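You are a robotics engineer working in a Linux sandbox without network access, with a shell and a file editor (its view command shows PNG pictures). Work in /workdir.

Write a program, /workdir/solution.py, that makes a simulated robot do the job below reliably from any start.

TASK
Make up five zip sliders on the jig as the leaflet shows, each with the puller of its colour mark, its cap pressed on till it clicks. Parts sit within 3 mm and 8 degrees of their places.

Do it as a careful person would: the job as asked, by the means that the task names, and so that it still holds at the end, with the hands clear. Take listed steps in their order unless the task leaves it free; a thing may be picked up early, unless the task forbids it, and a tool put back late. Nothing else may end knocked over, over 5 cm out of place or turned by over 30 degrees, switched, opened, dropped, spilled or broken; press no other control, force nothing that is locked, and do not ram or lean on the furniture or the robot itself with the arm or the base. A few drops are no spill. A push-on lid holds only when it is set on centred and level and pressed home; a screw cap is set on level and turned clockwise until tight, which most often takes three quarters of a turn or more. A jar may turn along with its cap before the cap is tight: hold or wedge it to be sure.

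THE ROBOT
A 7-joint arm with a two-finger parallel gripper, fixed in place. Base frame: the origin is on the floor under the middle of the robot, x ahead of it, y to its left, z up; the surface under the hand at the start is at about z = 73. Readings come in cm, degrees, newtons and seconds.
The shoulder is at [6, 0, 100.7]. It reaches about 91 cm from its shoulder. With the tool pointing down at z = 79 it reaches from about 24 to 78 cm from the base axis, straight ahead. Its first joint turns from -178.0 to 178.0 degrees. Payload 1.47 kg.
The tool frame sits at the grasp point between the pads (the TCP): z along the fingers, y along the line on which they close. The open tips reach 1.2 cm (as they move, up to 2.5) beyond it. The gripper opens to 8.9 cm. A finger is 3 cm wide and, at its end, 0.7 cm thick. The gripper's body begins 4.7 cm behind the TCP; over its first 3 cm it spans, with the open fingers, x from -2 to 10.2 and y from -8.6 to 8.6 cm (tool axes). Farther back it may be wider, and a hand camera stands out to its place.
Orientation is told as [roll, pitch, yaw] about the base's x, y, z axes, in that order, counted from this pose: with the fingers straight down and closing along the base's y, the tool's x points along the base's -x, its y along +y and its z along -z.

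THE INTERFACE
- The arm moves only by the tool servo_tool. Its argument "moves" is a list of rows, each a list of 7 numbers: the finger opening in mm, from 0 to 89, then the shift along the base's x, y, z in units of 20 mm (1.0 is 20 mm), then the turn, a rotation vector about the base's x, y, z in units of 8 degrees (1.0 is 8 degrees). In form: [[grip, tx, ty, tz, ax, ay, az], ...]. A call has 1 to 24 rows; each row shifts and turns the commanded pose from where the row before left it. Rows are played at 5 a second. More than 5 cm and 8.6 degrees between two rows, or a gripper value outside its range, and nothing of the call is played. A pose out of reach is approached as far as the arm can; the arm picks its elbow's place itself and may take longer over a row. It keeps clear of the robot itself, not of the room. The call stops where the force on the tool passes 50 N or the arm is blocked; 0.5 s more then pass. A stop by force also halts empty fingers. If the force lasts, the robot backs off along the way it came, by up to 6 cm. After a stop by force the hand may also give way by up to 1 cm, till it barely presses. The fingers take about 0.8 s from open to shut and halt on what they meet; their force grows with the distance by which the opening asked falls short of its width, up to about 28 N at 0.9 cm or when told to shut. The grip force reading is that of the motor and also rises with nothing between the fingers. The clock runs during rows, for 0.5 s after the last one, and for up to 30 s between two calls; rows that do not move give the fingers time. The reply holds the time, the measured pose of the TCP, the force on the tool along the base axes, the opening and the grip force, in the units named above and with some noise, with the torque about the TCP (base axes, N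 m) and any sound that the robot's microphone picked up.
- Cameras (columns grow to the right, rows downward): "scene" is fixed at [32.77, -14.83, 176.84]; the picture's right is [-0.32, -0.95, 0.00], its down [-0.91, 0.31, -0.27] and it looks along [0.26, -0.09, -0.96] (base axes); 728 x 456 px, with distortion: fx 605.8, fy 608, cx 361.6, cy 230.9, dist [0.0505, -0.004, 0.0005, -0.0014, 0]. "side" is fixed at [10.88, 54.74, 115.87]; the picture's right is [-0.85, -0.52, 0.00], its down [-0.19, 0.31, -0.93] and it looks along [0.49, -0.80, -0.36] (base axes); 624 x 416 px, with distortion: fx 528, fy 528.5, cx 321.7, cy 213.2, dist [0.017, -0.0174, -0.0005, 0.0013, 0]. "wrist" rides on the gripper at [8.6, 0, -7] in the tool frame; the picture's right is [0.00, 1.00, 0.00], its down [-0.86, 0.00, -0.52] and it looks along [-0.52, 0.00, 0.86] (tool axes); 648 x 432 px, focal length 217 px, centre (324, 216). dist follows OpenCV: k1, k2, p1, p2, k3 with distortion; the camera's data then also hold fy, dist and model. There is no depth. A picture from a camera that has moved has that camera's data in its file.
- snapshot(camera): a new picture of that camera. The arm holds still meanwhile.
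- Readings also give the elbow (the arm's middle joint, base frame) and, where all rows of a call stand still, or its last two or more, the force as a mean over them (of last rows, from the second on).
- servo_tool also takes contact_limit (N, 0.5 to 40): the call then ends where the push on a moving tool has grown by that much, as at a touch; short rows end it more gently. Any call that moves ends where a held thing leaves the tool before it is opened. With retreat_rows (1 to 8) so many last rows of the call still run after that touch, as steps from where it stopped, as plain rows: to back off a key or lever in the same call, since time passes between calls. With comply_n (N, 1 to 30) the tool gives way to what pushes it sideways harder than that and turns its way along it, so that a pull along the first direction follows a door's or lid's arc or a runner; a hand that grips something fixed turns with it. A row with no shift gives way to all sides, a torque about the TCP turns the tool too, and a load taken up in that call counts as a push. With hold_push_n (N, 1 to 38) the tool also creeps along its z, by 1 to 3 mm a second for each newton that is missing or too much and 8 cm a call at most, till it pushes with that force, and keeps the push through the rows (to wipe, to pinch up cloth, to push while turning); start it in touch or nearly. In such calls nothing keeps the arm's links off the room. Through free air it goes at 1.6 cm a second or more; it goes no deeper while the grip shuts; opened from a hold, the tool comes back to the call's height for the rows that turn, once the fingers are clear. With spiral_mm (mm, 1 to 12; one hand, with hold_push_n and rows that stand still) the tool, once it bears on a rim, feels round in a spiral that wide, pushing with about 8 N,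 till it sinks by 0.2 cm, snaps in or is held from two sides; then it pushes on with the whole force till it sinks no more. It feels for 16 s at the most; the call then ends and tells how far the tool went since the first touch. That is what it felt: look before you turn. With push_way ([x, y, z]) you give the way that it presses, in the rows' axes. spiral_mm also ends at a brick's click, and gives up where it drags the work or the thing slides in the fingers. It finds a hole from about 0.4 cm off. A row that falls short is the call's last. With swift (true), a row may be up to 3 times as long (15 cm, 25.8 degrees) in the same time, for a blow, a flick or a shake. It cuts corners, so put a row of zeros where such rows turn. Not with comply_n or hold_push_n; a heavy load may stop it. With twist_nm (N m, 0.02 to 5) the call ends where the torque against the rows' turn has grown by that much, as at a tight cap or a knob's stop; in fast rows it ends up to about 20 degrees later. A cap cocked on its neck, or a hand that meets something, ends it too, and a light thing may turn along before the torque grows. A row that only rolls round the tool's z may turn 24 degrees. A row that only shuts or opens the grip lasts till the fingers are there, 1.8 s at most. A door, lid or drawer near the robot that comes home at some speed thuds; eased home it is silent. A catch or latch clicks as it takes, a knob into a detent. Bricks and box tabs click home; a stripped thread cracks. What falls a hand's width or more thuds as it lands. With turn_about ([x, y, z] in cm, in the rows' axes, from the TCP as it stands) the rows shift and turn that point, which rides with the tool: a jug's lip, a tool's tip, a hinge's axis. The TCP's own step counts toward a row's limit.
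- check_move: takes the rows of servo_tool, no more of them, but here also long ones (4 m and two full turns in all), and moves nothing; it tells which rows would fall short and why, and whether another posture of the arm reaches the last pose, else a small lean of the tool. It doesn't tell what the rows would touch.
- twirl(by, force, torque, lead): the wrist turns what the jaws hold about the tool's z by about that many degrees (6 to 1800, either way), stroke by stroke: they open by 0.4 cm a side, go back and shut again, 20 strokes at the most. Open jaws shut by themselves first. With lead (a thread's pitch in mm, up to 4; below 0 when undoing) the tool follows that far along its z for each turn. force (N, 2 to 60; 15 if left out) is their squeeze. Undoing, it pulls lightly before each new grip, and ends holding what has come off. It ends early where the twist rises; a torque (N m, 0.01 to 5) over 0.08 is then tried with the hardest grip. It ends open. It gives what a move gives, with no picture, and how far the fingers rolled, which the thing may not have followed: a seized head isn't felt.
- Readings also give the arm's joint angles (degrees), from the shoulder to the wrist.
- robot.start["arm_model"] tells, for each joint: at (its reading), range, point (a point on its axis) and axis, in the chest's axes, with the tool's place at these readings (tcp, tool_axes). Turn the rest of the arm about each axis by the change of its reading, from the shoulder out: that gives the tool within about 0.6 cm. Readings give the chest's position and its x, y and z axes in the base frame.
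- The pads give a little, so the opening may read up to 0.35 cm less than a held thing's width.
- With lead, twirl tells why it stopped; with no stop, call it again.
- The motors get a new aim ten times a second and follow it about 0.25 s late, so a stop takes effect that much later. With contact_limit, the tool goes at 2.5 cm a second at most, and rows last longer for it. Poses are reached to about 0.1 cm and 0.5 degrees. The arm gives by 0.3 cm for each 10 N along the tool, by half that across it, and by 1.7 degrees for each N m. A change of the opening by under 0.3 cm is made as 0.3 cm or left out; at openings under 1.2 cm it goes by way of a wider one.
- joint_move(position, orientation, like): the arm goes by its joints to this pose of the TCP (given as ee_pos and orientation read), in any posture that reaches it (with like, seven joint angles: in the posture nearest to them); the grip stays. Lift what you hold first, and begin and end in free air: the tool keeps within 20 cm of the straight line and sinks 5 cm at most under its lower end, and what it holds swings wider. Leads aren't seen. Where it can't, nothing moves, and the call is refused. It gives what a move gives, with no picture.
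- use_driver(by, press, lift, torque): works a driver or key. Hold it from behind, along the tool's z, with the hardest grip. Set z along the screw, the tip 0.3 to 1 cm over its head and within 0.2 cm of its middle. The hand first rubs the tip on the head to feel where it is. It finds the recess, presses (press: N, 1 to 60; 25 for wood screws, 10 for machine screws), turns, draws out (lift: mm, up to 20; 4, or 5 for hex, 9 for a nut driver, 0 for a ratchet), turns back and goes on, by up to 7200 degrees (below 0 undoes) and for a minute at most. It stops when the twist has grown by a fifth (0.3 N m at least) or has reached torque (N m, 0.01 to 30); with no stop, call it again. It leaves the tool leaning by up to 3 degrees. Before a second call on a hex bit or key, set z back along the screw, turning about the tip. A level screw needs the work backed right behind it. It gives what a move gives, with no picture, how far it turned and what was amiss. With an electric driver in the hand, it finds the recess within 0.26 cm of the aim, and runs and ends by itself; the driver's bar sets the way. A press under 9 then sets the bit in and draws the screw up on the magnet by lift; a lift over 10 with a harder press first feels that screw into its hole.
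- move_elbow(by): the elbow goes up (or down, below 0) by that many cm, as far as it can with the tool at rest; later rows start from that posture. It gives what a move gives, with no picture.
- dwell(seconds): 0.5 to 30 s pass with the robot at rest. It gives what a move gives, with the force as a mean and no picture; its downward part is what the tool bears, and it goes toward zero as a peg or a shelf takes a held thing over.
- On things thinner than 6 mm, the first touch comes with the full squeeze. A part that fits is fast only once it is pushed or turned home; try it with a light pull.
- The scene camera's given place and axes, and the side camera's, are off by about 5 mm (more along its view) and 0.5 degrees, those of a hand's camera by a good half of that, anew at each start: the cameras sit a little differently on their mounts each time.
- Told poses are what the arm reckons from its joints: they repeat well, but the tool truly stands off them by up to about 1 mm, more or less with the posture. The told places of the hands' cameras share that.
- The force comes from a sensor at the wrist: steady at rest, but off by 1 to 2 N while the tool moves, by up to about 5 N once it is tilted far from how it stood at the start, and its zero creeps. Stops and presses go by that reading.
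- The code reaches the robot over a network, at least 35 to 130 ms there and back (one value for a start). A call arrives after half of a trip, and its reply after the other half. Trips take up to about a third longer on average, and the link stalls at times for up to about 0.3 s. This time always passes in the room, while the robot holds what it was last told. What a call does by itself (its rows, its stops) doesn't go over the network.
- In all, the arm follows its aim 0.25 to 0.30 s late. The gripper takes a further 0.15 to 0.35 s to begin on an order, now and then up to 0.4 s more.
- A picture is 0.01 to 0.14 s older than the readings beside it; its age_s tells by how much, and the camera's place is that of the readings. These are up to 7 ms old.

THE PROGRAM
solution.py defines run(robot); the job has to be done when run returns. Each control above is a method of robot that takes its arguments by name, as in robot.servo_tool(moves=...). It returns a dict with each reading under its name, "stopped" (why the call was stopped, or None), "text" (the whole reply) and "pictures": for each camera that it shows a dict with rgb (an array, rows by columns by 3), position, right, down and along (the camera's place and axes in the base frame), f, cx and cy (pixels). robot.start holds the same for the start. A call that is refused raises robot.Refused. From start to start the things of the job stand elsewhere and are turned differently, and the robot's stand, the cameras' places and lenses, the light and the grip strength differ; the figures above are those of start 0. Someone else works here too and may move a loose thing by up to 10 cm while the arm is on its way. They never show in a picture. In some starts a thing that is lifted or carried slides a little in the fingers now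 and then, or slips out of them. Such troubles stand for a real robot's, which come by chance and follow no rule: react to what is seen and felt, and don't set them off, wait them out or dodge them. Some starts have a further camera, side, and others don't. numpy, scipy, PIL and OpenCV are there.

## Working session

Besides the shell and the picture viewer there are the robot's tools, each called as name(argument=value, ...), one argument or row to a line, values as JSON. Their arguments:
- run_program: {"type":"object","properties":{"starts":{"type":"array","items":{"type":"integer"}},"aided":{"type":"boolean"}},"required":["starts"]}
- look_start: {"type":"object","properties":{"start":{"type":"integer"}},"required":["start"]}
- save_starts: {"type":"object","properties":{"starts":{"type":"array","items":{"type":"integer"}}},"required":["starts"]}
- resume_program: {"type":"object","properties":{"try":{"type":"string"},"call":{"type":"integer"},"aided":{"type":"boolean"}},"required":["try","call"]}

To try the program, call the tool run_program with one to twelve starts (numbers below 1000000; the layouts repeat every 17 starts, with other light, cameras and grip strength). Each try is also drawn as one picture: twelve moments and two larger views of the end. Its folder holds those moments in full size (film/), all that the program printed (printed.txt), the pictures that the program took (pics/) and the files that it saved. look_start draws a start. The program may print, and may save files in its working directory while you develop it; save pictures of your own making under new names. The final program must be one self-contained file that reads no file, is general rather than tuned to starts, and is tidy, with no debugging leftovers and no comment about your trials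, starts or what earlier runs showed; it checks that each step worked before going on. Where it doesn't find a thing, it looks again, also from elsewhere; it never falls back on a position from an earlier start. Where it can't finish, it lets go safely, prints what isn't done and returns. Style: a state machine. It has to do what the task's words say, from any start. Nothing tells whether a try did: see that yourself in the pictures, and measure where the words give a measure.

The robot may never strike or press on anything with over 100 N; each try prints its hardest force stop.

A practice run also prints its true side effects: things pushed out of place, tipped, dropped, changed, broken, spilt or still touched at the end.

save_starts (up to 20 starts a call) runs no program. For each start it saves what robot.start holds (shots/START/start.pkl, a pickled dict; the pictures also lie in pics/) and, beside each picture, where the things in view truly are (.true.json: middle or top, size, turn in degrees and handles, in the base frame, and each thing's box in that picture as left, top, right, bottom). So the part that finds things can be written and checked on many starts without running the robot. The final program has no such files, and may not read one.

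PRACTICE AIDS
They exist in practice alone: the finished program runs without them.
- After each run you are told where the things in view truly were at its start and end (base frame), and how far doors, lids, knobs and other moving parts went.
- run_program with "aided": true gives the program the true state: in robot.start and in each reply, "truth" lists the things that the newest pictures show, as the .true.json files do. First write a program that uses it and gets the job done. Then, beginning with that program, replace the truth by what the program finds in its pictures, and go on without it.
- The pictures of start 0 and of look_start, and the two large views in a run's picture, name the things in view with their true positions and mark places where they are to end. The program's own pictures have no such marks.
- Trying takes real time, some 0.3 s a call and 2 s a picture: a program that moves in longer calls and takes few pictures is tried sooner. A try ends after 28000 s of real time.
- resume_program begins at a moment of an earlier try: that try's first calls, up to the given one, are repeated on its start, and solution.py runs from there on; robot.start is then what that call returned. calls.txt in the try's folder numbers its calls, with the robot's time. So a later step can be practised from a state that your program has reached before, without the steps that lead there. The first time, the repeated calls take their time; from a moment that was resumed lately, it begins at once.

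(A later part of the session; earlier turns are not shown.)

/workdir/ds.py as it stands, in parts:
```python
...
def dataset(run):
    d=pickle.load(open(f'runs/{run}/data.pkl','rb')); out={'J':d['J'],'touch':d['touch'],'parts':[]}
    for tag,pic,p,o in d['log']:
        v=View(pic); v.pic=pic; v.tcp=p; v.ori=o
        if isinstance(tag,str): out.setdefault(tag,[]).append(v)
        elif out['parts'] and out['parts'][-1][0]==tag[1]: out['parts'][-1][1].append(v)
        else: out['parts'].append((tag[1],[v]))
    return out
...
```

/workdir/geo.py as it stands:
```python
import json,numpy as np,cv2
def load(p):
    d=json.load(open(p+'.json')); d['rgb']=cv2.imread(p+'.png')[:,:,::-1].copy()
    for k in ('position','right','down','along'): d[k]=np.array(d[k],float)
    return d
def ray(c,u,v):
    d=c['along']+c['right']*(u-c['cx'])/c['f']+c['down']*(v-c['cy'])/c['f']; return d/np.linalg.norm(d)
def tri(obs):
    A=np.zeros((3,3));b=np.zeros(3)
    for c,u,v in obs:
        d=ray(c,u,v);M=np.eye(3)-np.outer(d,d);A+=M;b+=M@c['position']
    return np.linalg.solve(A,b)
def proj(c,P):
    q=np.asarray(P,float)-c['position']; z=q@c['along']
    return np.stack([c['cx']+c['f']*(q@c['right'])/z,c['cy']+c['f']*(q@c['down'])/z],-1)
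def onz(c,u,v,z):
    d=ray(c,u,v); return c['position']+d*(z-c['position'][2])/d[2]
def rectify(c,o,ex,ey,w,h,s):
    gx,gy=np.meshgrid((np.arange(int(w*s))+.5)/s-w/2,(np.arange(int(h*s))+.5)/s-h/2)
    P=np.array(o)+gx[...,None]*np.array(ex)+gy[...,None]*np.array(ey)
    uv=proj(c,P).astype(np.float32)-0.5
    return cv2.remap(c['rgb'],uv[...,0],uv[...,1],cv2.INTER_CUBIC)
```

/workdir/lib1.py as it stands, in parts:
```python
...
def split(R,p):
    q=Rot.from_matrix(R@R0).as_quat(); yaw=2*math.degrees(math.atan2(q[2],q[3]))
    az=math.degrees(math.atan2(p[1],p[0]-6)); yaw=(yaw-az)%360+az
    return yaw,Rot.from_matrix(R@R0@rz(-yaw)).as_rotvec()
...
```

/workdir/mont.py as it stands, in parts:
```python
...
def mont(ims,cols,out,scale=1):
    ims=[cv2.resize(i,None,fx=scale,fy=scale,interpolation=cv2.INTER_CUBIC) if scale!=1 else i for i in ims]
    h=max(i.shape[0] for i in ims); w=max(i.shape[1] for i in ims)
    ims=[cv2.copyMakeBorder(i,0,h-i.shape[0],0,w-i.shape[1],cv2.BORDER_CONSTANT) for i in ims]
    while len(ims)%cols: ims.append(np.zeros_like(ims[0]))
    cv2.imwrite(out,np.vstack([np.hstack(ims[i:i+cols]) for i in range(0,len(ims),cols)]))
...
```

run_program(
  starts=[4,6,7,9,10,11,12,14,16],
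  aided=true,
)

```text
start 4: the program ran to its end; ended at 87 s after 86 calls; force stops 0; side effects: none; picture: runs/008_start4/film.png
truly, at the start (base frame, cm): zip slider middle [46.0, 6.8, 74.4], turned 166.0 degrees; red enamel puller middle [52.7, -38.9, 74.8], turned -87.0 degrees; zip slider middle [63.6, 22.5, 74.8], turned 5.0 degrees; yellow enamel puller middle [63.7, -33.5, 74.8], turned -91.0 degrees; zip slider middle [56.0, 6.7, 74.8], turned 13.0 degrees; green enamel puller middle [52.7, -44.9, 74.8], turned -88.0 degrees; zip slider middle [45.5, -17.4, 74.3], turned -94.0 degrees; blue enamel puller middle [52.7, -33.0, 74.8], turned -90.0 degrees; zip slider middle [61.5, 13.5, 74.8], turned 43.0 degrees; orange enamel puller middle [63.7, -40.4, 74.8], turned -88.0 degrees; slider cap middle [68.0, 6.3, 74.3], turned 115.0 degrees; slider cap middle [53.9, 26.4, 73.4], turned 156.0 degrees; slider cap middle [69.8, 23.0, 74.3], turned -93.0 degrees; slider cap middle [72.5, -1.2, 74.3], turned -165.0 degrees; slider cap middle [71.1, 16.0, 74.3], turned -146.0 degrees; slider jig middle [59.3, -12.5, 74.8], turned -90.0 degrees
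truly, at the end (base frame, cm): zip slider middle [46.0, 6.8, 74.4], turned 166.0 degrees; red enamel puller middle [52.7, -38.9, 74.8], turned -87.0 degrees; zip slider middle [63.6, 22.5, 74.8], turned 5.0 degrees; yellow enamel puller middle [63.7, -33.5, 74.8], turned -91.0 degrees; zip slider middle [56.0, 6.7, 74.8], turned 13.0 degrees; green enamel puller middle [52.7, -44.9, 74.8], turned -88.0 degrees; zip slider middle [45.5, -17.4, 74.3], turned -94.0 degrees; blue enamel puller middle [52.7, -33.0, 74.8], turned -90.0 degrees; zip slider middle [61.5, 13.5, 74.8], turned 43.0 degrees; orange enamel puller middle [63.7, -40.4, 74.8], turned -88.0 degrees; slider cap middle [68.0, 6.3, 74.3], turned 115.0 degrees; slider cap middle [53.9, 26.4, 73.4], turned 156.0 degrees; slider cap middle [69.8, 23.0, 74.3], turned -93.0 degrees; slider cap middle [72.5, -1.2, 74.3], turned -165.0 degrees; slider cap middle [71.1, 16.0, 74.3], turned -146.0 degrees; slider jig middle [59.3, -12.5, 74.8], turned -90.0 degrees
10 [56.26, -12.48, 77.21]

start 6: the program ran to its end; ended at 79 s after 86 calls; force stops 0; side effects: none; picture: runs/008_start6/film.png
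truly, at the start (base frame, cm): zip slider middle [60.8, 17.5, 74.8], turned -88.0 degrees; red enamel puller middle [52.7, -38.9, 74.8], turned -87.0 degrees; zip slider middle [46.1, -3.6, 74.4], turned -20.0 degrees; yellow enamel puller middle [63.7, -33.5, 74.8], turned -91.0 degrees; zip slider middle [47.2, 17.5, 74.8], turned 174.0 degrees; green enamel puller middle [52.7, -44.9, 74.8], turned -88.0 degrees; zip slider middle [74.0, 10.2, 74.4], turned 167.0 degrees; blue enamel puller middle [52.7, -33.0, 74.8], turned -90.0 degrees; zip slider middle [47.5, 2.0, 74.8], turned -20.0 degrees; orange enamel puller middle [63.7, -40.4, 74.8], turned -88.0 degrees; slider cap middle [68.6, -23.6, 74.3], turned 25.0 degrees; slider cap middle [71.3, 18.1, 74.3], turned 147.0 degrees; slider cap middle [60.8, 13.7, 74.3], turned 151.0 degrees; slider cap middle [72.6, -22.5, 74.3], turned 21.0 degrees; slider cap middle [67.0, 22.2, 74.3], turned 80.0 degrees
truly, at the end (base frame, cm): zip slider middle [60.8, 17.5, 74.8], turned -88.0 degrees; red enamel puller middle [52.7, -38.9, 74.8], turned -87.0 degrees; zip slider middle [46.1, -3.6, 74.4], turned -20.0 degrees; yellow enamel puller middle [63.7, -33.5, 74.8], turned -91.0 degrees; zip slider middle [47.2, 17.5, 74.8], turned 174.0 degrees; green enamel puller middle [52.7, -44.9, 74.8], turned -88.0 degrees; zip slider middle [74.0, 10.2, 74.4], turned 167.0 degrees; blue enamel puller middle [52.7, -33.0, 74.8], turned -90.0 degrees; zip slider middle [47.5, 2.0, 74.8], turned -20.0 degrees; orange enamel puller middle [63.7, -40.4, 74.8], turned -88.0 degrees; slider cap middle [68.6, -23.6, 74.3], turned 25.0 degrees; slider cap middle [71.3, 18.1, 74.3], turned 147.0 degrees; slider cap middle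 [60.8, 13.7, 74.3], turned 151.0 degrees; slider cap middle [72.6, -22.5, 74.3], turned 21.0 degrees; slider cap middle [67.0, 22.2, 74.3], turned 80.0 degrees; slider jig middle [59.3, -12.5, 74.8], turned -90.0 degrees
10 [56.31, -12.51, 77.24]

start 7: the program ran to its end; ended at 87 s after 86 calls; force stops 0; side effects: none; picture: runs/008_start7/film.png
truly, at the start (base frame, cm): zip slider middle [48.1, -30.1, 74.8], turned 158.0 degrees; red enamel puller middle [52.7, -48.9, 74.8], turned -87.0 degrees; zip slider middle [69.8, 13.4, 74.8], turned -64.0 degrees; yellow enamel puller middle [63.7, -43.5, 74.8], turned -91.0 degrees; zip slider middle [62.2, 5.0, 74.8], turned 40.0 degrees; green enamel puller middle [52.7, -54.9, 74.8], turned -88.0 degrees; zip slider middle [46.2, 8.7, 74.5], turned -175.0 degrees; blue enamel puller middle [52.7, -43.0, 74.8], turned -90.0 degrees; zip slider middle [49.7, 16.3, 73.9], turned -87.0 degrees; orange enamel puller middle [63.7, -50.4, 74.8], turned -88.0 degrees; slider cap middle [74.3, -12.1, 73.4], turned -101.0 degrees; slider cap middle [71.4, 7.1, 74.3], turned -11.0 degrees; slider cap middle [50.6, -20.3, 74.3], turned 18.0 degrees; slider cap middle [69.0, -24.1, 74.3], turned 118.0 degrees; slider cap middle [57.1, 6.3, 74.3], turned -97.0 degrees; slider jig middle [59.3, -22.5, 74.8], turned -90.0 degrees
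truly, at the end (base frame, cm): zip slider middle [48.1, -30.1, 74.8], turned 158.0 degrees; red enamel puller middle [52.7, -48.9, 74.8], turned -87.0 degrees; zip slider middle [69.8, 13.4, 74.8], turned -64.0 degrees; yellow enamel puller middle [63.7, -43.5, 74.8], turned -91.0 degrees; zip slider middle [54.8, 0.6, 74.8], turned 72.0 degrees; green enamel puller middle [52.7, -54.9, 74.8], turned -88.0 degrees; zip slider middle [46.2, 8.7, 74.5], turned -175.0 degrees; blue enamel puller middle [52.7, -43.0, 74.8], turned -90.0 degrees; zip slider middle [49.7, 16.3, 73.9], turned -87.0 degrees; orange enamel puller middle [63.7, -50.4, 74.8], turned -88.0 degrees; slider cap middle [74.3, -12.1, 73.4], turned -101.0 degrees; slider cap middle [71.4, 7.1, 74.3], turned -11.0 degrees; slider cap middle [50.6, -20.3, 74.3], turned 18.0 degrees; slider cap middle [69.0, -24.1, 74.3], turned 118.0 degrees; slider cap middle [57.1, 6.3, 74.3], turned -97.0 degrees; slider jig middle [59.3, -22.5, 74.8], turned -90.0 degrees
10 [56.31, -22.53, 77.24]

start 9: the program ran to its end; ended at 76 s after 86 calls; force stops 0; side effects: none; picture: runs/008_start9/film.png
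truly, at the start (base frame, cm): zip slider middle [62.8, 26.2, 74.4], turned 69.0 degrees; red enamel puller middle [52.7, -38.9, 74.8], turned -87.0 degrees; zip slider middle [46.0, -4.0, 74.3], turned 10.0 degrees; yellow enamel puller middle [63.7, -33.5, 74.8], turned -91.0 degrees; zip slider middle [69.3, 12.4, 74.8], turned 162.0 degrees; green enamel puller middle [52.7, -44.9, 74.8], turned -88.0 degrees; zip slider middle [48.1, 10.0, 74.8], turned -36.0 degrees; blue enamel puller middle [52.7, -33.0, 74.8], turned -90.0 degrees; zip slider middle [49.6, 1.3, 74.8], turned 102.0 degrees; orange enamel puller middle [63.7, -40.4, 74.8], turned -88.0 degrees; slider cap middle [70.1, 2.4, 74.3], turned 64.0 degrees; slider cap middle [70.9, 22.8, 74.3], turned -34.0 degrees; slider cap middle [56.4, 24.4, 74.3], turned -73.0 degrees; slider cap middle [74.1, -17.0, 73.9], turned 124.0 degrees; slider cap middle [55.7, 18.4, 74.3], turned 158.0 degrees
truly, at the end (base frame, cm): zip slider middle [62.8, 26.2, 74.4], turned 69.0 degrees; red enamel puller middle [52.7, -38.9, 74.8], turned -87.0 degrees; zip slider middle [46.0, -4.0, 74.3], turned 10.0 degrees; yellow enamel puller middle [63.7, -33.5, 74.8], turned -91.0 degrees; zip slider middle [68.0, 18.3, 74.8], turned 159.0 degrees; green enamel puller middle [52.7, -44.9, 74.8], turned -88.0 degrees; zip slider middle [48.1, 10.0, 74.8], turned -36.0 degrees; blue enamel puller middle [52.7, -33.0, 74.8], turned -90.0 degrees; zip slider middle [49.6, 1.3, 74.8], turned 102.0 degrees; orange enamel puller middle [63.7, -40.4, 74.8], turned -88.0 degrees; slider cap middle [70.1, 2.4, 74.3], turned 64.0 degrees; slider cap middle [70.9, 22.8, 74.3], turned -34.0 degrees; slider cap middle [56.4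, 24.4, 74.3], turned -73.0 degrees; slider cap middle [74.1, -17.0, 73.9], turned 124.0 degrees; slider cap middle [55.7, 18.4, 74.3], turned 158.0 degrees; slider jig middle [59.3, -12.5, 74.8], turned -90.0 degrees
10 [56.33, -12.52, 77.18]

start 10: the program ran to its end; ended at 81 s after 86 calls; force stops 0; side effects: none; picture: runs/008_start10/film.png
truly, at the start (base frame, cm): zip slider middle [51.3, 21.3, 74.8], turned 92.0 degrees; red enamel puller middle [52.7, -28.9, 74.8], turned -87.0 degrees; zip slider middle [61.1, 27.9, 74.8], turned 146.0 degrees; yellow enamel puller middle [63.7, -23.5, 74.8], turned -91.0 degrees; zip slider middle [47.3, 5.8, 74.8], turned -28.0 degrees; green enamel puller middle [52.7, -34.9, 74.8], turned -88.0 degrees; zip slider middle [46.1, -9.1, 74.4], turned 10.0 degrees; blue enamel puller middle [52.7, -23.0, 74.8], turned -90.0 degrees; zip slider middle [46.0, 23.3, 74.5], turned -133.0 degrees; orange enamel puller middle [63.7, -30.4, 74.8], turned -88.0 degrees; slider cap middle [72.5, 16.2, 74.3], turned -136.0 degrees; slider cap middle [48.7, 17.3, 74.3], turned 64.0 degrees; slider cap middle [61.9, 35.5, 74.1], turned -169.0 degrees; slider cap middle [72.1, 2.9, 74.3], turned -116.0 degrees; slider cap middle [50.6, 31.1, 74.3], turned -90.0 degrees; slider jig middle [59.3, -2.5, 74.8], turned -90.0 degrees
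truly, at the end (base frame, cm): zip slider middle [51.3, 21.3, 74.8], turned 92.0 degrees; red enamel puller middle [52.7, -28.9, 74.8], turned -87.0 degrees; zip slider middle [61.1, 27.9, 74.8], turned 146.0 degrees; yellow enamel puller middle [63.7, -23.5, 74.8], turned -91.0 degrees; zip slider middle [47.3, 5.8, 74.8], turned -28.0 degrees; green enamel puller middle [52.7, -34.9, 74.8], turned -88.0 degrees; zip slider middle [46.1, -9.1, 74.4], turned 10.0 degrees; blue enamel puller middle [52.7, -23.0, 74.8], turned -90.0 degrees; zip slider middle [46.0, 23.3, 74.5], turned -133.0 degrees; orange enamel puller middle [63.7, -30.4, 74.8], turned -88.0 degrees; slider cap middle [72.5, 16.2, 74.3], turned -136.0 degrees; slider cap middle [48.7, 17.3, 74.3], turned 64.0 degrees; slider cap middle [61.9, 35.5, 74.1], turned -169.0 degrees; slider cap middle [72.1, 2.9, 74.3], turned -116.0 degrees; slider cap middle [50.6, 31.1, 74.3], turned -90.0 degrees; slider jig middle [59.3, -2.5, 74.8], turned -90.0 degrees
10 [56.28, -2.48, 77.2]

start 11: the program ran to its end; ended at 79 s after 86 calls; force stops 0; side effects: none; picture: runs/008_start11/film.png
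truly, at the start (base frame, cm): zip slider middle [70.9, 9.5, 74.8], turned 101.0 degrees; red enamel puller middle [52.7, -38.9, 74.8], turned -87.0 degrees; zip slider middle [74.1, 17.6, 74.3], turned -12.0 degrees; yellow enamel puller middle [63.7, -33.5, 74.8], turned -91.0 degrees; zip slider middle [45.9, 21.4, 74.4], turned -37.0 degrees; green enamel puller middle [52.7, -44.9, 74.8], turned -88.0 degrees; zip slider middle [46.4, -9.8, 74.6], turned 118.0 degrees; blue enamel puller middle [52.7, -33.0, 74.8], turned -90.0 degrees; zip slider middle [59.8, 12.2, 74.8], turned 172.0 degrees; orange enamel puller middle [63.7, -40.4, 74.8], turned -88.0 degrees; slider cap middle [72.2, -7.6, 74.3], turned -96.0 degrees; slider cap middle [61.6, 22.2, 74.3], turned -147.0 degrees; slider cap middle [53.3, 5.1, 74.3], turned 12.0 degrees; slider cap middle [71.0, -2.0, 74.3], turned -151.0 degrees; slider cap middle [67.1, 14.7, 74.3], turned -104.0 degrees; slider jig middle [59.3, -12.5, 74.8], turned -90.0 degrees
truly, at the end (base frame, cm): zip slider middle [70.9, 9.5, 74.8], turned 101.0 degrees; red enamel puller middle [52.7, -38.9, 74.8], turned -87.0 degrees; zip slider middle [74.1, 17.6, 74.3], turned -12.0 degrees; yellow enamel puller middle [63.7, -33.5, 74.8], turned -91.0 degrees; zip slider middle [45.9, 21.4, 74.4], turned -37.0 degrees; green enamel puller middle [52.7, -44.9, 74.8], turned -88.0 degrees; zip slider middle [46.4, -9.8, 74.6], turned 118.0 degrees; blue enamel puller middle [52.7, -33.0, 74.8], turned -90.0 degrees; zip slider middle [59.8, 12.2, 74.8], turned 172.0 degrees; orange enamel puller middle [63.7, -40.4, 74.8], turned -88.0 degrees; slider cap middle [72.2, -7.6, 74.3], turned -96.0 degrees; slider cap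 middle [61.6, 22.2, 74.3], turned -147.0 degrees; slider cap middle [53.3, 5.1, 74.3], turned 12.0 degrees; slider cap middle [71.0, -2.0, 74.3], turned -151.0 degrees; slider cap middle [67.1, 14.7, 74.3], turned -104.0 degrees; slider jig middle [59.3, -12.5, 74.8], turned -90.0 degrees
10 [56.34, -12.55, 77.27]

start 12: the program ran to its end; ended at 78 s after 86 calls; force stops 0; side effects: none; picture: runs/008_start12/film.png
truly, at the start (base frame, cm): zip slider middle [53.8, -13.1, 74.8], turned -74.0 degrees; red enamel puller middle [57.7, -38.9, 74.8], turned -87.0 degrees; zip slider middle [52.4, 26.5, 74.3], turned 124.0 degrees; yellow enamel puller middle [68.7, -33.5, 74.8], turned -91.0 degrees; zip slider middle [66.9, 26.1, 74.4], turned 54.0 degrees; green enamel puller middle [57.7, -44.9, 74.8], turned -88.0 degrees; zip slider middle [75.3, 22.4, 74.8], turned -149.0 degrees; blue enamel puller middle [57.7, -33.0, 74.8], turned -90.0 degrees; zip slider middle [53.9, 5.3, 74.8], turned 79.0 degrees; orange enamel puller middle [68.7, -40.4, 74.8], turned -88.0 degrees; slider cap middle [74.1, -10.3, 74.3], turned 132.0 degrees; slider cap middle [61.8, 11.5, 74.3], turned -42.0 degrees; slider cap middle [60.3, 20.5, 74.3], turned -116.0 degrees; slider cap middle [74.3, -16.6, 74.3], turned -161.0 degrees; slider cap middle [66.1, 17.0, 74.3], turned 28.0 degrees
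truly, at the end (base frame, cm): zip slider middle [53.8, -13.1, 74.8], turned -74.0 degrees; red enamel puller middle [57.7, -38.9, 74.8], turned -87.0 degrees; zip slider middle [52.4, 26.5, 74.3], turned 124.0 degrees; yellow enamel puller middle [68.7, -33.5, 74.8], turned -91.0 degrees; zip slider middle [66.9, 26.1, 74.4], turned 54.0 degrees; green enamel puller middle [57.7, -44.9, 74.8], turned -88.0 degrees; zip slider middle [75.3, 22.4, 74.8], turned -149.0 degrees; blue enamel puller middle [57.7, -33.0, 74.8], turned -90.0 degrees; zip slider middle [53.9, 5.3, 74.8], turned 79.0 degrees; orange enamel puller middle [68.7, -40.4, 74.8], turned -88.0 degrees; slider cap middle [74.1, -10.3, 74.3], turned 132.0 degrees; slider cap middle [61.8, 11.5, 74.3], turned -42.0 degrees; slider cap middle [60.3, 20.5, 74.3], turned -116.0 degrees; slider cap middle [74.3, -16.6, 74.3], turned -161.0 degrees; slider cap middle [66.1, 17.0, 74.3], turned 28.0 degrees; slider jig middle [64.3, -12.5, 74.8], turned -90.0 degrees
10 [61.31, -12.47, 77.23]

start 14: the program ran to its end; ended at 84 s after 86 calls; force stops 0; side effects: none; picture: runs/008_start14/film.png
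truly, at the start (base frame, cm): zip slider middle [63.9, 23.7, 74.8], turned -75.0 degrees; red enamel puller middle [52.7, -38.9, 74.8], turned -87.0 degrees; zip slider middle [69.5, 24.9, 74.8], turned 31.0 degrees; yellow enamel puller middle [63.7, -33.5, 74.8], turned -91.0 degrees; zip slider middle [62.5, 13.2, 74.8], turned -20.0 degrees; green enamel puller middle [52.7, -44.9, 74.8], turned -88.0 degrees; zip slider middle [57.8, 7.5, 74.8], turned -109.0 degrees; blue enamel puller middle [52.7, -33.0, 74.8], turned -90.0 degrees; zip slider middle [45.5, 16.5, 74.3], turned -111.0 degrees; orange enamel puller middle [63.7, -40.4, 74.8], turned -88.0 degrees; slider cap middle [70.9, -0.1, 74.3], turned 139.0 degrees; slider cap middle [48.4, 2.0, 74.3], turned 18.0 degrees; slider cap middle [54.1, 23.8, 74.3], turned -44.0 degrees; slider cap middle [74.0, -18.7, 73.9], turned 117.0 degrees; slider cap middle [45.7, 12.5, 73.4], turned -115.0 degrees; slider jig middle [59.3, -12.5, 74.8], turned -90.0 degrees
truly, at the end (base frame, cm): zip slider middle [63.9, 23.7, 74.8], turned -75.0 degrees; red enamel puller middle [52.7, -38.9, 74.8], turned -87.0 degrees; zip slider middle [69.5, 24.9, 74.8], turned 31.0 degrees; yellow enamel puller middle [63.7, -33.5, 74.8], turned -91.0 degrees; zip slider middle [62.5, 13.2, 74.8], turned -20.0 degrees; green enamel puller middle [52.7, -44.9, 74.8], turned -88.0 degrees; zip slider middle [57.8, 7.5, 74.8], turned -109.0 degrees; blue enamel puller middle [52.7, -33.0, 74.8], turned -90.0 degrees; zip slider middle [45.5, 16.5, 74.3], turned -111.0 degrees; orange enamel puller middle [63.7, -40.4, 74.8], turned -88.0 degrees; slider cap middle [70.9, -0.1, 74.3], turned 139.0 degrees; slider cap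 middle [48.4, 2.0, 74.3], turned 18.0 degrees; slider cap middle [54.1, 23.8, 74.3], turned -44.0 degrees; slider cap middle [74.0, -18.7, 73.9], turned 117.0 degrees; slider cap middle [45.7, 12.5, 73.4], turned -115.0 degrees; slider jig middle [59.3, -12.5, 74.8], turned -90.0 degrees
10 [56.3, -12.5, 77.22]

start 16: the program ran to its end; ended at 87 s after 86 calls; force stops 0; side effects: none; picture: runs/008_start16/film.png
truly, at the start (base frame, cm): zip slider middle [51.2, 9.3, 74.8], turned -94.0 degrees; red enamel puller middle [52.7, -48.9, 74.8], turned -87.0 degrees; zip slider middle [49.3, -21.8, 74.8], turned -169.0 degrees; yellow enamel puller middle [63.7, -43.5, 74.8], turned -91.0 degrees; zip slider middle [68.7, 11.5, 74.8], turned 56.0 degrees; green enamel puller middle [52.7, -54.9, 74.8], turned -88.0 degrees; zip slider middle [49.3, -15.2, 74.8], turned 93.0 degrees; blue enamel puller middle [52.7, -43.0, 74.8], turned -90.0 degrees; zip slider middle [59.5, 13.1, 74.8], turned 174.0 degrees; orange enamel puller middle [63.7, -50.4, 74.8], turned -88.0 degrees; slider cap middle [71.8, -11.9, 74.3], turned 175.0 degrees; slider cap middle [47.6, -12.1, 74.3], turned -94.0 degrees; slider cap middle [45.4, 3.0, 73.4], turned -5.0 degrees; slider cap middle [64.5, -3.5, 74.3], turned -146.0 degrees; slider cap middle [53.0, 4.3, 74.3], turned 154.0 degrees; slider jig middle [59.3, -22.5, 74.8], turned -90.0 degrees
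truly, at the end (base frame, cm): zip slider middle [51.2, 9.3, 74.8], turned -94.0 degrees; red enamel puller middle [52.7, -48.9, 74.8], turned -87.0 degrees; zip slider middle [49.3, -21.8, 74.8], turned -169.0 degrees; yellow enamel puller middle [63.7, -43.5, 74.8], turned -91.0 degrees; zip slider middle [68.7, 11.5, 74.8], turned 56.0 degrees; green enamel puller middle [52.7, -54.9, 74.8], turned -88.0 degrees; zip slider middle [49.3, -15.2, 74.8], turned 93.0 degrees; blue enamel puller middle [52.7, -43.0, 74.8], turned -90.0 degrees; zip slider middle [59.5, 13.1, 74.8], turned 174.0 degrees; orange enamel puller middle [63.7, -50.4, 74.8], turned -88.0 degrees; slider cap middle [71.8, -11.9, 74.3], turned 175.0 degrees; slider cap middle [47.6, -12.1, 74.3], turned -94.0 degrees; slider cap middle [45.4, 3.0, 73.4], turned -5.0 degrees; slider cap middle [64.5, -3.5, 74.3], turned -146.0 degrees; slider cap middle [53.0, 4.3, 74.3], turned 154.0 degrees; slider jig middle [59.3, -22.5, 74.8], turned -90.0 degrees
10 [56.3, -22.47, 77.23]
```

```bash
cd /workdir; ls runs | tail -9
```

```text
008_start10
008_start11
008_start12
008_start14
008_start16
008_start4
008_start6
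008_start7
008_start9
```

```bash
cd /workdir && ls && cat ef.py && cat ds.py && cat cal1.py
```

```text
cal0.npy
cal1.py
collect1.py
ds.py
e1.py
ef.py
geo.py
lib0.py
lib1.py
m1.py
m2.py
mont.py
pics
runs
shots
solution.py
start0
tr.py
v
import numpy as np,cv2,glob
from scipy.spatial.transform import Rotation as Rot
from scipy.optimize import least_squares
from geo import load
class View:
    def __init__(s,c):
        s.rgb=c['rgb']; s.img=c['rgb'].astype(np.float32)
        R=np.stack([c['right'],c['down'],c['along']],1); u,_,vt=np.linalg.svd(R); s.R0=u@vt
        s.p0=np.array(c['position'],float); s.f=c['f']; s.c=np.array([c['cx'],c['cy']])-.5
        s.mount(np.zeros(6))
    def mount(s,m):
        s.p=s.p0+s.R0@m[:3]; s.R=s.R0@Rot.from_rotvec(np.radians(m[3:6])).as_matrix(); return s
    def proj(s,P):
        q=(P-s.p)@s.R; return s.c+s.f*q[...,:2]/np.maximum(q[...,2:],.5)
    def ray(s,uv):
        uv=np.asarray(uv,float); d=np.concatenate([(uv-s.c)/s.f,np.ones(uv.shape[:-1]+(1,))],-1)@s.R.T; return d
    def onz(s,uv,z):
        d=s.ray(uv); return s.p+d*((z-s.p[2])/d[...,2:])
    def sample(s,uv,img=None):
        uv=uv.astype(np.float32); return cv2.remap(s.img if img is None else img,uv[...,0],uv[...,1],cv2.INTER_LINEAR,borderMode=cv2.BORDER_REPLICATE)
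    def rect(s,o,ex,ey,w,h,sc):
        gx,gy=np.meshgrid((np.arange(int(w*sc))+.5)/sc-w/2,(np.arange(int(h*sc))+.5)/sc-h/2)
        uv=s.proj(np.array(o)+gx[...,None]*np.array(ex)+gy[...,None]*np.array(ey)).astype(np.float32)
        return cv2.remap(s.rgb,uv[...,0],uv[...,1],cv2.INTER_CUBIC)
    def edges(s,P,T,L):
        uv=s.proj(P); t=s.proj(P+.01*T)-uv; t/=np.linalg.norm(t,axis=1,keepdims=True)+1e-9; n=np.stack([-t[:,1],t[:,0]],1)
        o=np.arange(-L-1,L+1.01,.25)
        g=uv[:,None]+o[None,:,None]*n[:,None]
        pr=sum(s.sample(g+k*t[:,None]) for k in(-1,0,1))/3
        d=np.linalg.norm(pr[:,6:]-pr[:,:-6],axis=2); o=o[3:-3]
        k=np.argmax((d*np.exp(-.5*(o/L)**2))[:,1:-1],1)+1; i=np.arange(len(k))
        w=np.maximum(d-.6*d[i,k][:,None],0)*(np.abs(o-o[k][:,None])<=1.5)
        off=(w*o).sum(1)/(w.sum(1)+1e-6)
        h,wd=s.img.shape[:2]
        ok=(uv[:,0]>5)&(uv[:,0]<wd-5)&(uv[:,1]>5)&(uv[:,1]<h-5)&(k>1)&(k<len(o)-2)
        return uv+off[:,None]*n,n,d[i,k]*ok
def views(run,idx=None):
    F=sorted(glob.glob(f'runs/{run}/pics/*wrist.png'))[1:]
    if idx is not None: F=[F[i] for i in idx]
    return [View(load(f[:-4])) for f in F]
def seg(a,b,n):
    a,b=np.array(a,float),np.array(b,float); t=(np.arange(n)+.5)[:,None]/n
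    return np.hstack([a+(b-a)*t,np.tile((b-a)/np.linalg.norm(b-a),(n,1))])
def fingermask(v):
    m=np.zeros(v.img.shape[:2],np.uint8)
    for sg in(1,-1):
        cv2.fillPoly(m,[np.int32([(324+sg*x,y) for x,y in((90,255),(112,255),(175,340),(324,400),(324,432),(0,432),(0,395),(115,395),(72,305))])],1)
    return m
import pickle,glob
from ef import *
import cal1
def dataset(run):
    d=pickle.load(open(f'runs/{run}/data.pkl','rb')); out={'J':d['J'],'touch':d['touch'],'parts':[]}
    for tag,pic,p,o in d['log']:
        v=View(pic); v.pic=pic; v.tcp=p; v.ori=o
        if isinstance(tag,str): out.setdefault(tag,[]).append(v)
        elif out['parts'] and out['parts'][-1][0]==tag[1]: out['parts'][-1][1].append(v)
        else: out['parts'].append((tag[1],[v]))
    return out
if __name__=='__main__':
    from mont import mont
    ims=[];sv=[]
    for s in (2,3,13):
        d=dataset(f'007_start{s}')
        print([t['name'] for t,_ in d['parts'] if t['name'] not in('zip slider','slider cap')],[t for t,_ in d['parts'] if t['name'] not in('zip slider','slider cap')])
        sv+=[v.rgb[:,:,::-1] for v in d['first']+d['survey'][:2]]
    mont(sv,3,'v/a.png',.85)
    for s in (2,3,8,13,15,1):
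        d=dataset(f'007_start{s}')
        for t,V in d['parts']:
            if 'cap' in t['name'] and (t['tilt'] or len(ims)<8):
                for v in V:
                    u=v.proj(np.array(t['centre'])); im=cv2.resize(cv2.getRectSubPix(v.rgb[:,:,::-1].copy(),(80,80),tuple(map(float,u))),None,fx=3.4,fy=3.4,interpolation=cv2.INTER_CUBIC)
                    cv2.putText(im,f"{s} T{t['tilt']}",(3,15),0,.5,(0,0,255)); ims.append(im)
    mont(ims,6,'v/b.png')
from ef import *
names='mx0 mx1 mw pitch tw tz tx tipw tipx tipz barx barz plx ply'.split()
g0=np.array([-6.2,-4.95,1.6,5.68,.7,.68,.1,.45,-.5,.55,1.5,1.0,6.5,14.5])
def model(g):
    mx0,mx1,mw,pitch,tw,tz,tx,tipw,tipx,tipz,barx,barz,plx,ply=g; E=[];K=[]
    def add(k,*a): e=seg(*a);E.append(e);K.extend([k]*len(e))
    for i in range(-2,3):
        y=i*pitch
        for x in(mx0,mx1): add(0,(x,y-1.3,0),(x,y+1.3,0),6)
        for s in(1,-1):
            add(1,(mx0+.2,y+s*mw,0),(mx1-.2,y+s*mw,0),3)
            add(2,(tx+.15,y+s*tw,tz),(1.1,y+s*tw,tz),4)
            add(3,(tx,y+s*tw,tz),(tipx,y+s*tipw,tipz),2)
        add(4,(tipx,y-tipw*.7,tipz),(tipx,y+tipw*.7,tipz),3)
    add(5,(-plx,-14,0),(-plx,14,0),20);add(5,(plx,-14,0),(plx,14,0),20)
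    for s in(1,-1): add(6,(-6,s*ply,0),(1,s*ply,0),8)
    return np.vstack(E),np.array(K)
def place(E,j):
    R=Rot.from_euler('z',j[3],degrees=True).as_matrix(); return E[:,:3]@R.T+j[:3],E[:,3:]@R.T
def fit(V,x,free,Ls=(6,4,3,2,2)):
    fm=fingermask(V[0])
    for L in Ls:
        E,K=model(x[10:]);P,T=place(E,x[6:10]);obs=[]
        for v in V:
            v.mount(x[:6]);q,n,st=v.edges(P,T,L); uv=np.clip(q.astype(int),0,[647,431])
            ok=(st>15)&(fm[uv[:,1],uv[:,0]]==0)
            c=v.p-x[6:9]
            ok&=~((K==5)&(np.sign(E[:,0])*c[0]>6.5))&~((K==6)&(np.sign(E[:,1])*c[1]>14.5))
            obs.append((ok,q[ok],n[ok]))
        def res(z,split=False):
            y=x.copy();y[free]=z;P,_=place(model(y[10:])[0],y[6:10])
            r=[((v.mount(y[:6]).proj(P[ok])-q)*n).sum(1) for v,(ok,q,n) in zip(V,obs)]
            return r if split else np.concatenate(r)
        s=least_squares(res,x[free],loss='cauchy',f_scale=L/6);x=x.copy();x[free]=s.x
    return x,res(s.x,True),obs,K
if __name__=='__main__':
    np.set_printoptions(precision=3,suppress=True,linewidth=150)
    V=views('004_start0',range(14));V2=views('002_start0',[6,7,8]);V3=views('003_start0',[6,7,8,9])
    x=np.r_[np.zeros(6),59.4,-22.5,74.7,0,g0]
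    x,r,obs,K=fit(V,x,np.arange(10),(10,8,6,4));print(x[:10])
    fr=np.r_[0:20]
    x,r,obs,K=fit(V,x,fr);print(x[:10],dict(zip(names,x[10:].round(3))))
    print([round(np.median(abs(a)),2) for a in r])
    for v in V+V2+V3:
        y,r,obs,K=fit([v],x,np.arange(6,10),(5,3,2,2)); print(v.p0,y[6:10]-x[6:10],np.median(abs(r[0])).round(2),len(r[0]),[round(float(np.median(abs(r[0][K[obs[0][0]]==k]))),2) for k in range(7)])
    np.save('cal0.npy',x)
```

```bash
cd /workdir && cat lib1.py && cat collect1.py && cat tr.py mont.py geo.py
```

```text
import numpy as np, cv2, pickle, math
from scipy.spatial.transform import Rotation as Rot
R0=np.diag([-1.,1.,-1.])
def tool_R(o): return Rot.from_euler('xyz',o,degrees=True).as_matrix()@R0
def rz(a): return Rot.from_euler('z',a,degrees=True).as_matrix()
def ry(a): return Rot.from_euler('y',a,degrees=True).as_matrix()
def rx(a): return Rot.from_euler('x',a,degrees=True).as_matrix()
def split(R,p):
    q=Rot.from_matrix(R@R0).as_quat(); yaw=2*math.degrees(math.atan2(q[2],q[3]))
    az=math.degrees(math.atan2(p[1],p[0]-6)); yaw=(yaw-az)%360+az
    return yaw,Rot.from_matrix(R@R0@rz(-yaw)).as_rotvec()
TIP=2.48
class Arm:
    def __init__(s,robot):
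        s.r=robot; s.grip=min(89,robot.start.get('opening',8.9)*10); s.note(robot.start,'start')
    def note(s,l,tag):
        s.last=l; s.p=np.array(l['ee_pos'],float); s.R=tool_R(l['orientation'])
        extra=[x for x in l['text'].split('\n') if x.split(':')[0] not in('t','ee_pos','orientation','contact_force','moment','opening','grip_force','joint angles','elbow','chest position','chest axes',"joints allow a turn about the tool's z of")]
        print(tag,l["t"],l['ee_pos'],l['orientation'],'F',l['contact_force'],'o',l['opening'],l['grip_force'],[e[:230] for e in extra] or "")
        return l
    def play(s,rows,tag='',**kw):
        for i in range(0,len(rows),24):
            l=s.note(s.r.servo_tool(moves=[[float(v) for v in r] for r in rows[i:i+24]],**kw),tag)
        return l
    def go(s,p,R=None,grip=None,step=4.5,still=0,**kw):
        if R is None: R=s.R
        if grip is not None: s.grip=grip
        p=np.array(p,float); y0,t0=split(s.R,s.p); y1,t1=split(R,p)
        n=max(1,int(math.ceil(max(np.linalg.norm(p-s.p)/step,(abs(y1-y0)+np.degrees(np.linalg.norm(t1-t0)))/8.2))))
        Rs=[Rot.from_rotvec(t0+(t1-t0)*k/n)*Rot.from_euler('z',y0+(y1-y0)*k/n,degrees=True) for k in range(n+1)]
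        rows=[[s.grip,*((p-s.p)/n/2),*((Rs[k+1]*Rs[k].inv()).as_rotvec(degrees=True)/8)] for k in range(n)]
        return s.play(rows+[[s.grip,0,0,0,0,0,0]]*still,'go%s'%np.round(p,2),**kw)
    def rel(s,d,n=1,still=0,**kw):
        return s.play([[s.grip,*(np.array(d)/n/2),0,0,0]]*n+[[s.grip,0,0,0,0,0,0]]*still,'rel%s'%list(d),**kw)
    def jaw(s,g,still=0):
        s.grip=g; return s.play([[g,0,0,0,0,0,0]]*(1+still),'jaw%g'%g)
    def snap(s,cam='wrist'):
        return s.r.snapshot(camera=cam)
    def home(s,p):
        az=math.degrees(math.atan2(p[1],p[0]-6))
        s.note(s.r.joint_move(position=[float(v) for v in p],orientation=[0,0,180],like=[az,0,0,105,0,70,az]),'home')
def D(yaw,pit=0): return rz(yaw)@ry(pit)@R0
def show(r,names):
    for t in r.get('truth',[]):
        if any(n in t['name'] for n in names) and 55<t['centre'][0]<66 and -37<t['centre'][1]<-8: print('   T',{k:v for k,v in t.items() if k not in('box','size')})
import io,contextlib,json
def run(robot):
    log=[]
    with contextlib.redirect_stdout(io.StringIO()):
        a=Arm(robot); T={}
        def snap(tag,cam='wrist'):
            r=a.snap(cam); log.append((tag,r['pictures'][cam],a.last['ee_pos'],a.last['orientation']))
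            for t in r['truth']: T[(t['name'],round(t['centre'][0]),round(t['centre'][1]))]=t
        for t in robot.start['truth']: T[(t['name'],round(t['centre'][0]),round(t['centre'][1]))]=t
        g=[t for t in T.values() if 'green' in t['name']][0]['centre']; J=np.array([g[0]+6.6,g[1]+32.4,74.7])
        def cam(c,R): a.go(np.array(c)-R@[8.6,0,-7],R,still=1)
        a.home([45,-5,102])
        cam([58,-5,112],D(180,28)); snap('first')
        for dy in (32,8,-22):
            cam([J[0]+4,J[1]+dy,98],D(180,20)); snap('survey')
        for yaw,dx,dy,z in ((180,3,0,92),(110,1,-5,87),(250,1,5,87),(180,2,0,86)):
            cam(J+[dx,dy,z-74.7],D(yaw)); snap('cal')
        a.go(J+[-3,0,3.3],D(180),grip=10,still=3); l=a.rel([0,0,-1.5],15,contact_limit=2); touch=l['ee_pos']; a.rel([0,0,3]); a.jaw(89)
        cam(J+[-1,-26,11.5],D(180)); snap('pul')
        cam(J+[9,-25,11.5],D(180)); snap('pul')
        parts=sorted([t for t in T.values() if t['name'] in ('zip slider','slider cap')],key=lambda t:math.atan2(t['centre'][1]-J[1]+15,t['centre'][0]-J[0]-1) if t['centre'][1]>J[1]-15 else 0)
        for i,t in enumerate(parts):
            P=np.array(t['centre']); az=math.degrees(math.atan2(P[1],P[0]-6))
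            for o,l in ((3.5,-5),(-1,0),(3.5,5)):
                c=P+rz(az)@[o,l,0]; c[2]=85.6
                cam(c,D(180+az)); snap(('part',t))
        a.rel([-4,0,8],2)
    pickle.dump(dict(log=log,J=J,touch=touch),open('data.pkl','wb'))
    print(len(parts),touch)
import json,glob
def truth(s):
    T={}
    for c in ('scene','wrist','side'):
        for t in json.load(open(f'shots/{s}/pics/000_{c}.true.json'))['things']:
            T[(t['name'],tuple(t['centre']))]=t
    return list(T.values())
if __name__=='__main__':
  for s in range(17):
    T=truth(s)
    print('---',s,len(T))
    for nm in ('jig','zip','cap','puller'):
        L=[t for t in T if nm in t['name']]
        print(' ',nm,' '.join((t['name'][:3] if nm=='puller' else '')+'(%.1f,%.1f,%.1f|%.0f%s)'%(*t['centre'],t['yaw'],(' T%d'%t['tilt'] if t['tilt'] else '')) for t in L))
    print('  other',[(t['name'],t['centre'],t['size']) for t in T if not any(n in t['name'] for n in ('jig','zip','cap','puller'))])
import sys,cv2,numpy as np
def mont(ims,cols,out,scale=1):
    ims=[cv2.resize(i,None,fx=scale,fy=scale,interpolation=cv2.INTER_CUBIC) if scale!=1 else i for i in ims]
    h=max(i.shape[0] for i in ims); w=max(i.shape[1] for i in ims)
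    ims=[cv2.copyMakeBorder(i,0,h-i.shape[0],0,w-i.shape[1],cv2.BORDER_CONSTANT) for i in ims]
    while len(ims)%cols: ims.append(np.zeros_like(ims[0]))
    cv2.imwrite(out,np.vstack([np.hstack(ims[i:i+cols]) for i in range(0,len(ims),cols)]))
if __name__=='__main__':
    out,cols,scale=sys.argv[1],int(sys.argv[2]),float(sys.argv[3])
    mont([cv2.imread(f) for f in sys.argv[4:]],cols,out,scale)
import json,numpy as np,cv2
def load(p):
    d=json.load(open(p+'.json')); d['rgb']=cv2.imread(p+'.png')[:,:,::-1].copy()
    for k in ('position','right','down','along'): d[k]=np.array(d[k],float)
    return d
def ray(c,u,v):
    d=c['along']+c['right']*(u-c['cx'])/c['f']+c['down']*(v-c['cy'])/c['f']; return d/np.linalg.norm(d)
def tri(obs):
    A=np.zeros((3,3));b=np.zeros(3)
    for c,u,v in obs:
        d=ray(c,u,v);M=np.eye(3)-np.outer(d,d);A+=M;b+=M@c['position']
    return np.linalg.solve(A,b)
def proj(c,P):
    q=np.asarray(P,float)-c['position']; z=q@c['along']
    return np.stack([c['cx']+c['f']*(q@c['right'])/z,c['cy']+c['f']*(q@c['down'])/z],-1)
def onz(c,u,v,z):
    d=ray(c,u,v); return c['position']+d*(z-c['position'][2])/d[2]
def rectify(c,o,ex,ey,w,h,s):
    gx,gy=np.meshgrid((np.arange(int(w*s))+.5)/s-w/2,(np.arange(int(h*s))+.5)/s-h/2)
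    P=np.array(o)+gx[...,None]*np.array(ex)+gy[...,None]*np.array(ey)
    uv=proj(c,P).astype(np.float32)-0.5
    return cv2.remap(c['rgb'],uv[...,0],uv[...,1],cv2.INTER_CUBIC)
```

```bash
cd /workdir && cat > t1.py <<'E'
from ds import *
from mont import mont
import glob
runs=sorted([r[5:] for r in glob.glob('runs/00[78]_start*')],key=lambda r:int(r.split('start')[1]))
print(runs)
ims=[]
for r in runs[:9]:
    d=dataset(r); ims.append(d['first'][0].rgb[:,:,::-1])
mont(ims,3,'v/a.png',.85)
E
python t1.py
```

```text
['007_start1', '007_start2', '007_start3', '008_start4', '008_start6', '008_start7', '007_start8', '008_start9', '008_start10', '008_start11', '008_start12', '007_start13', '008_start14', '007_start15', '008_start16']
```

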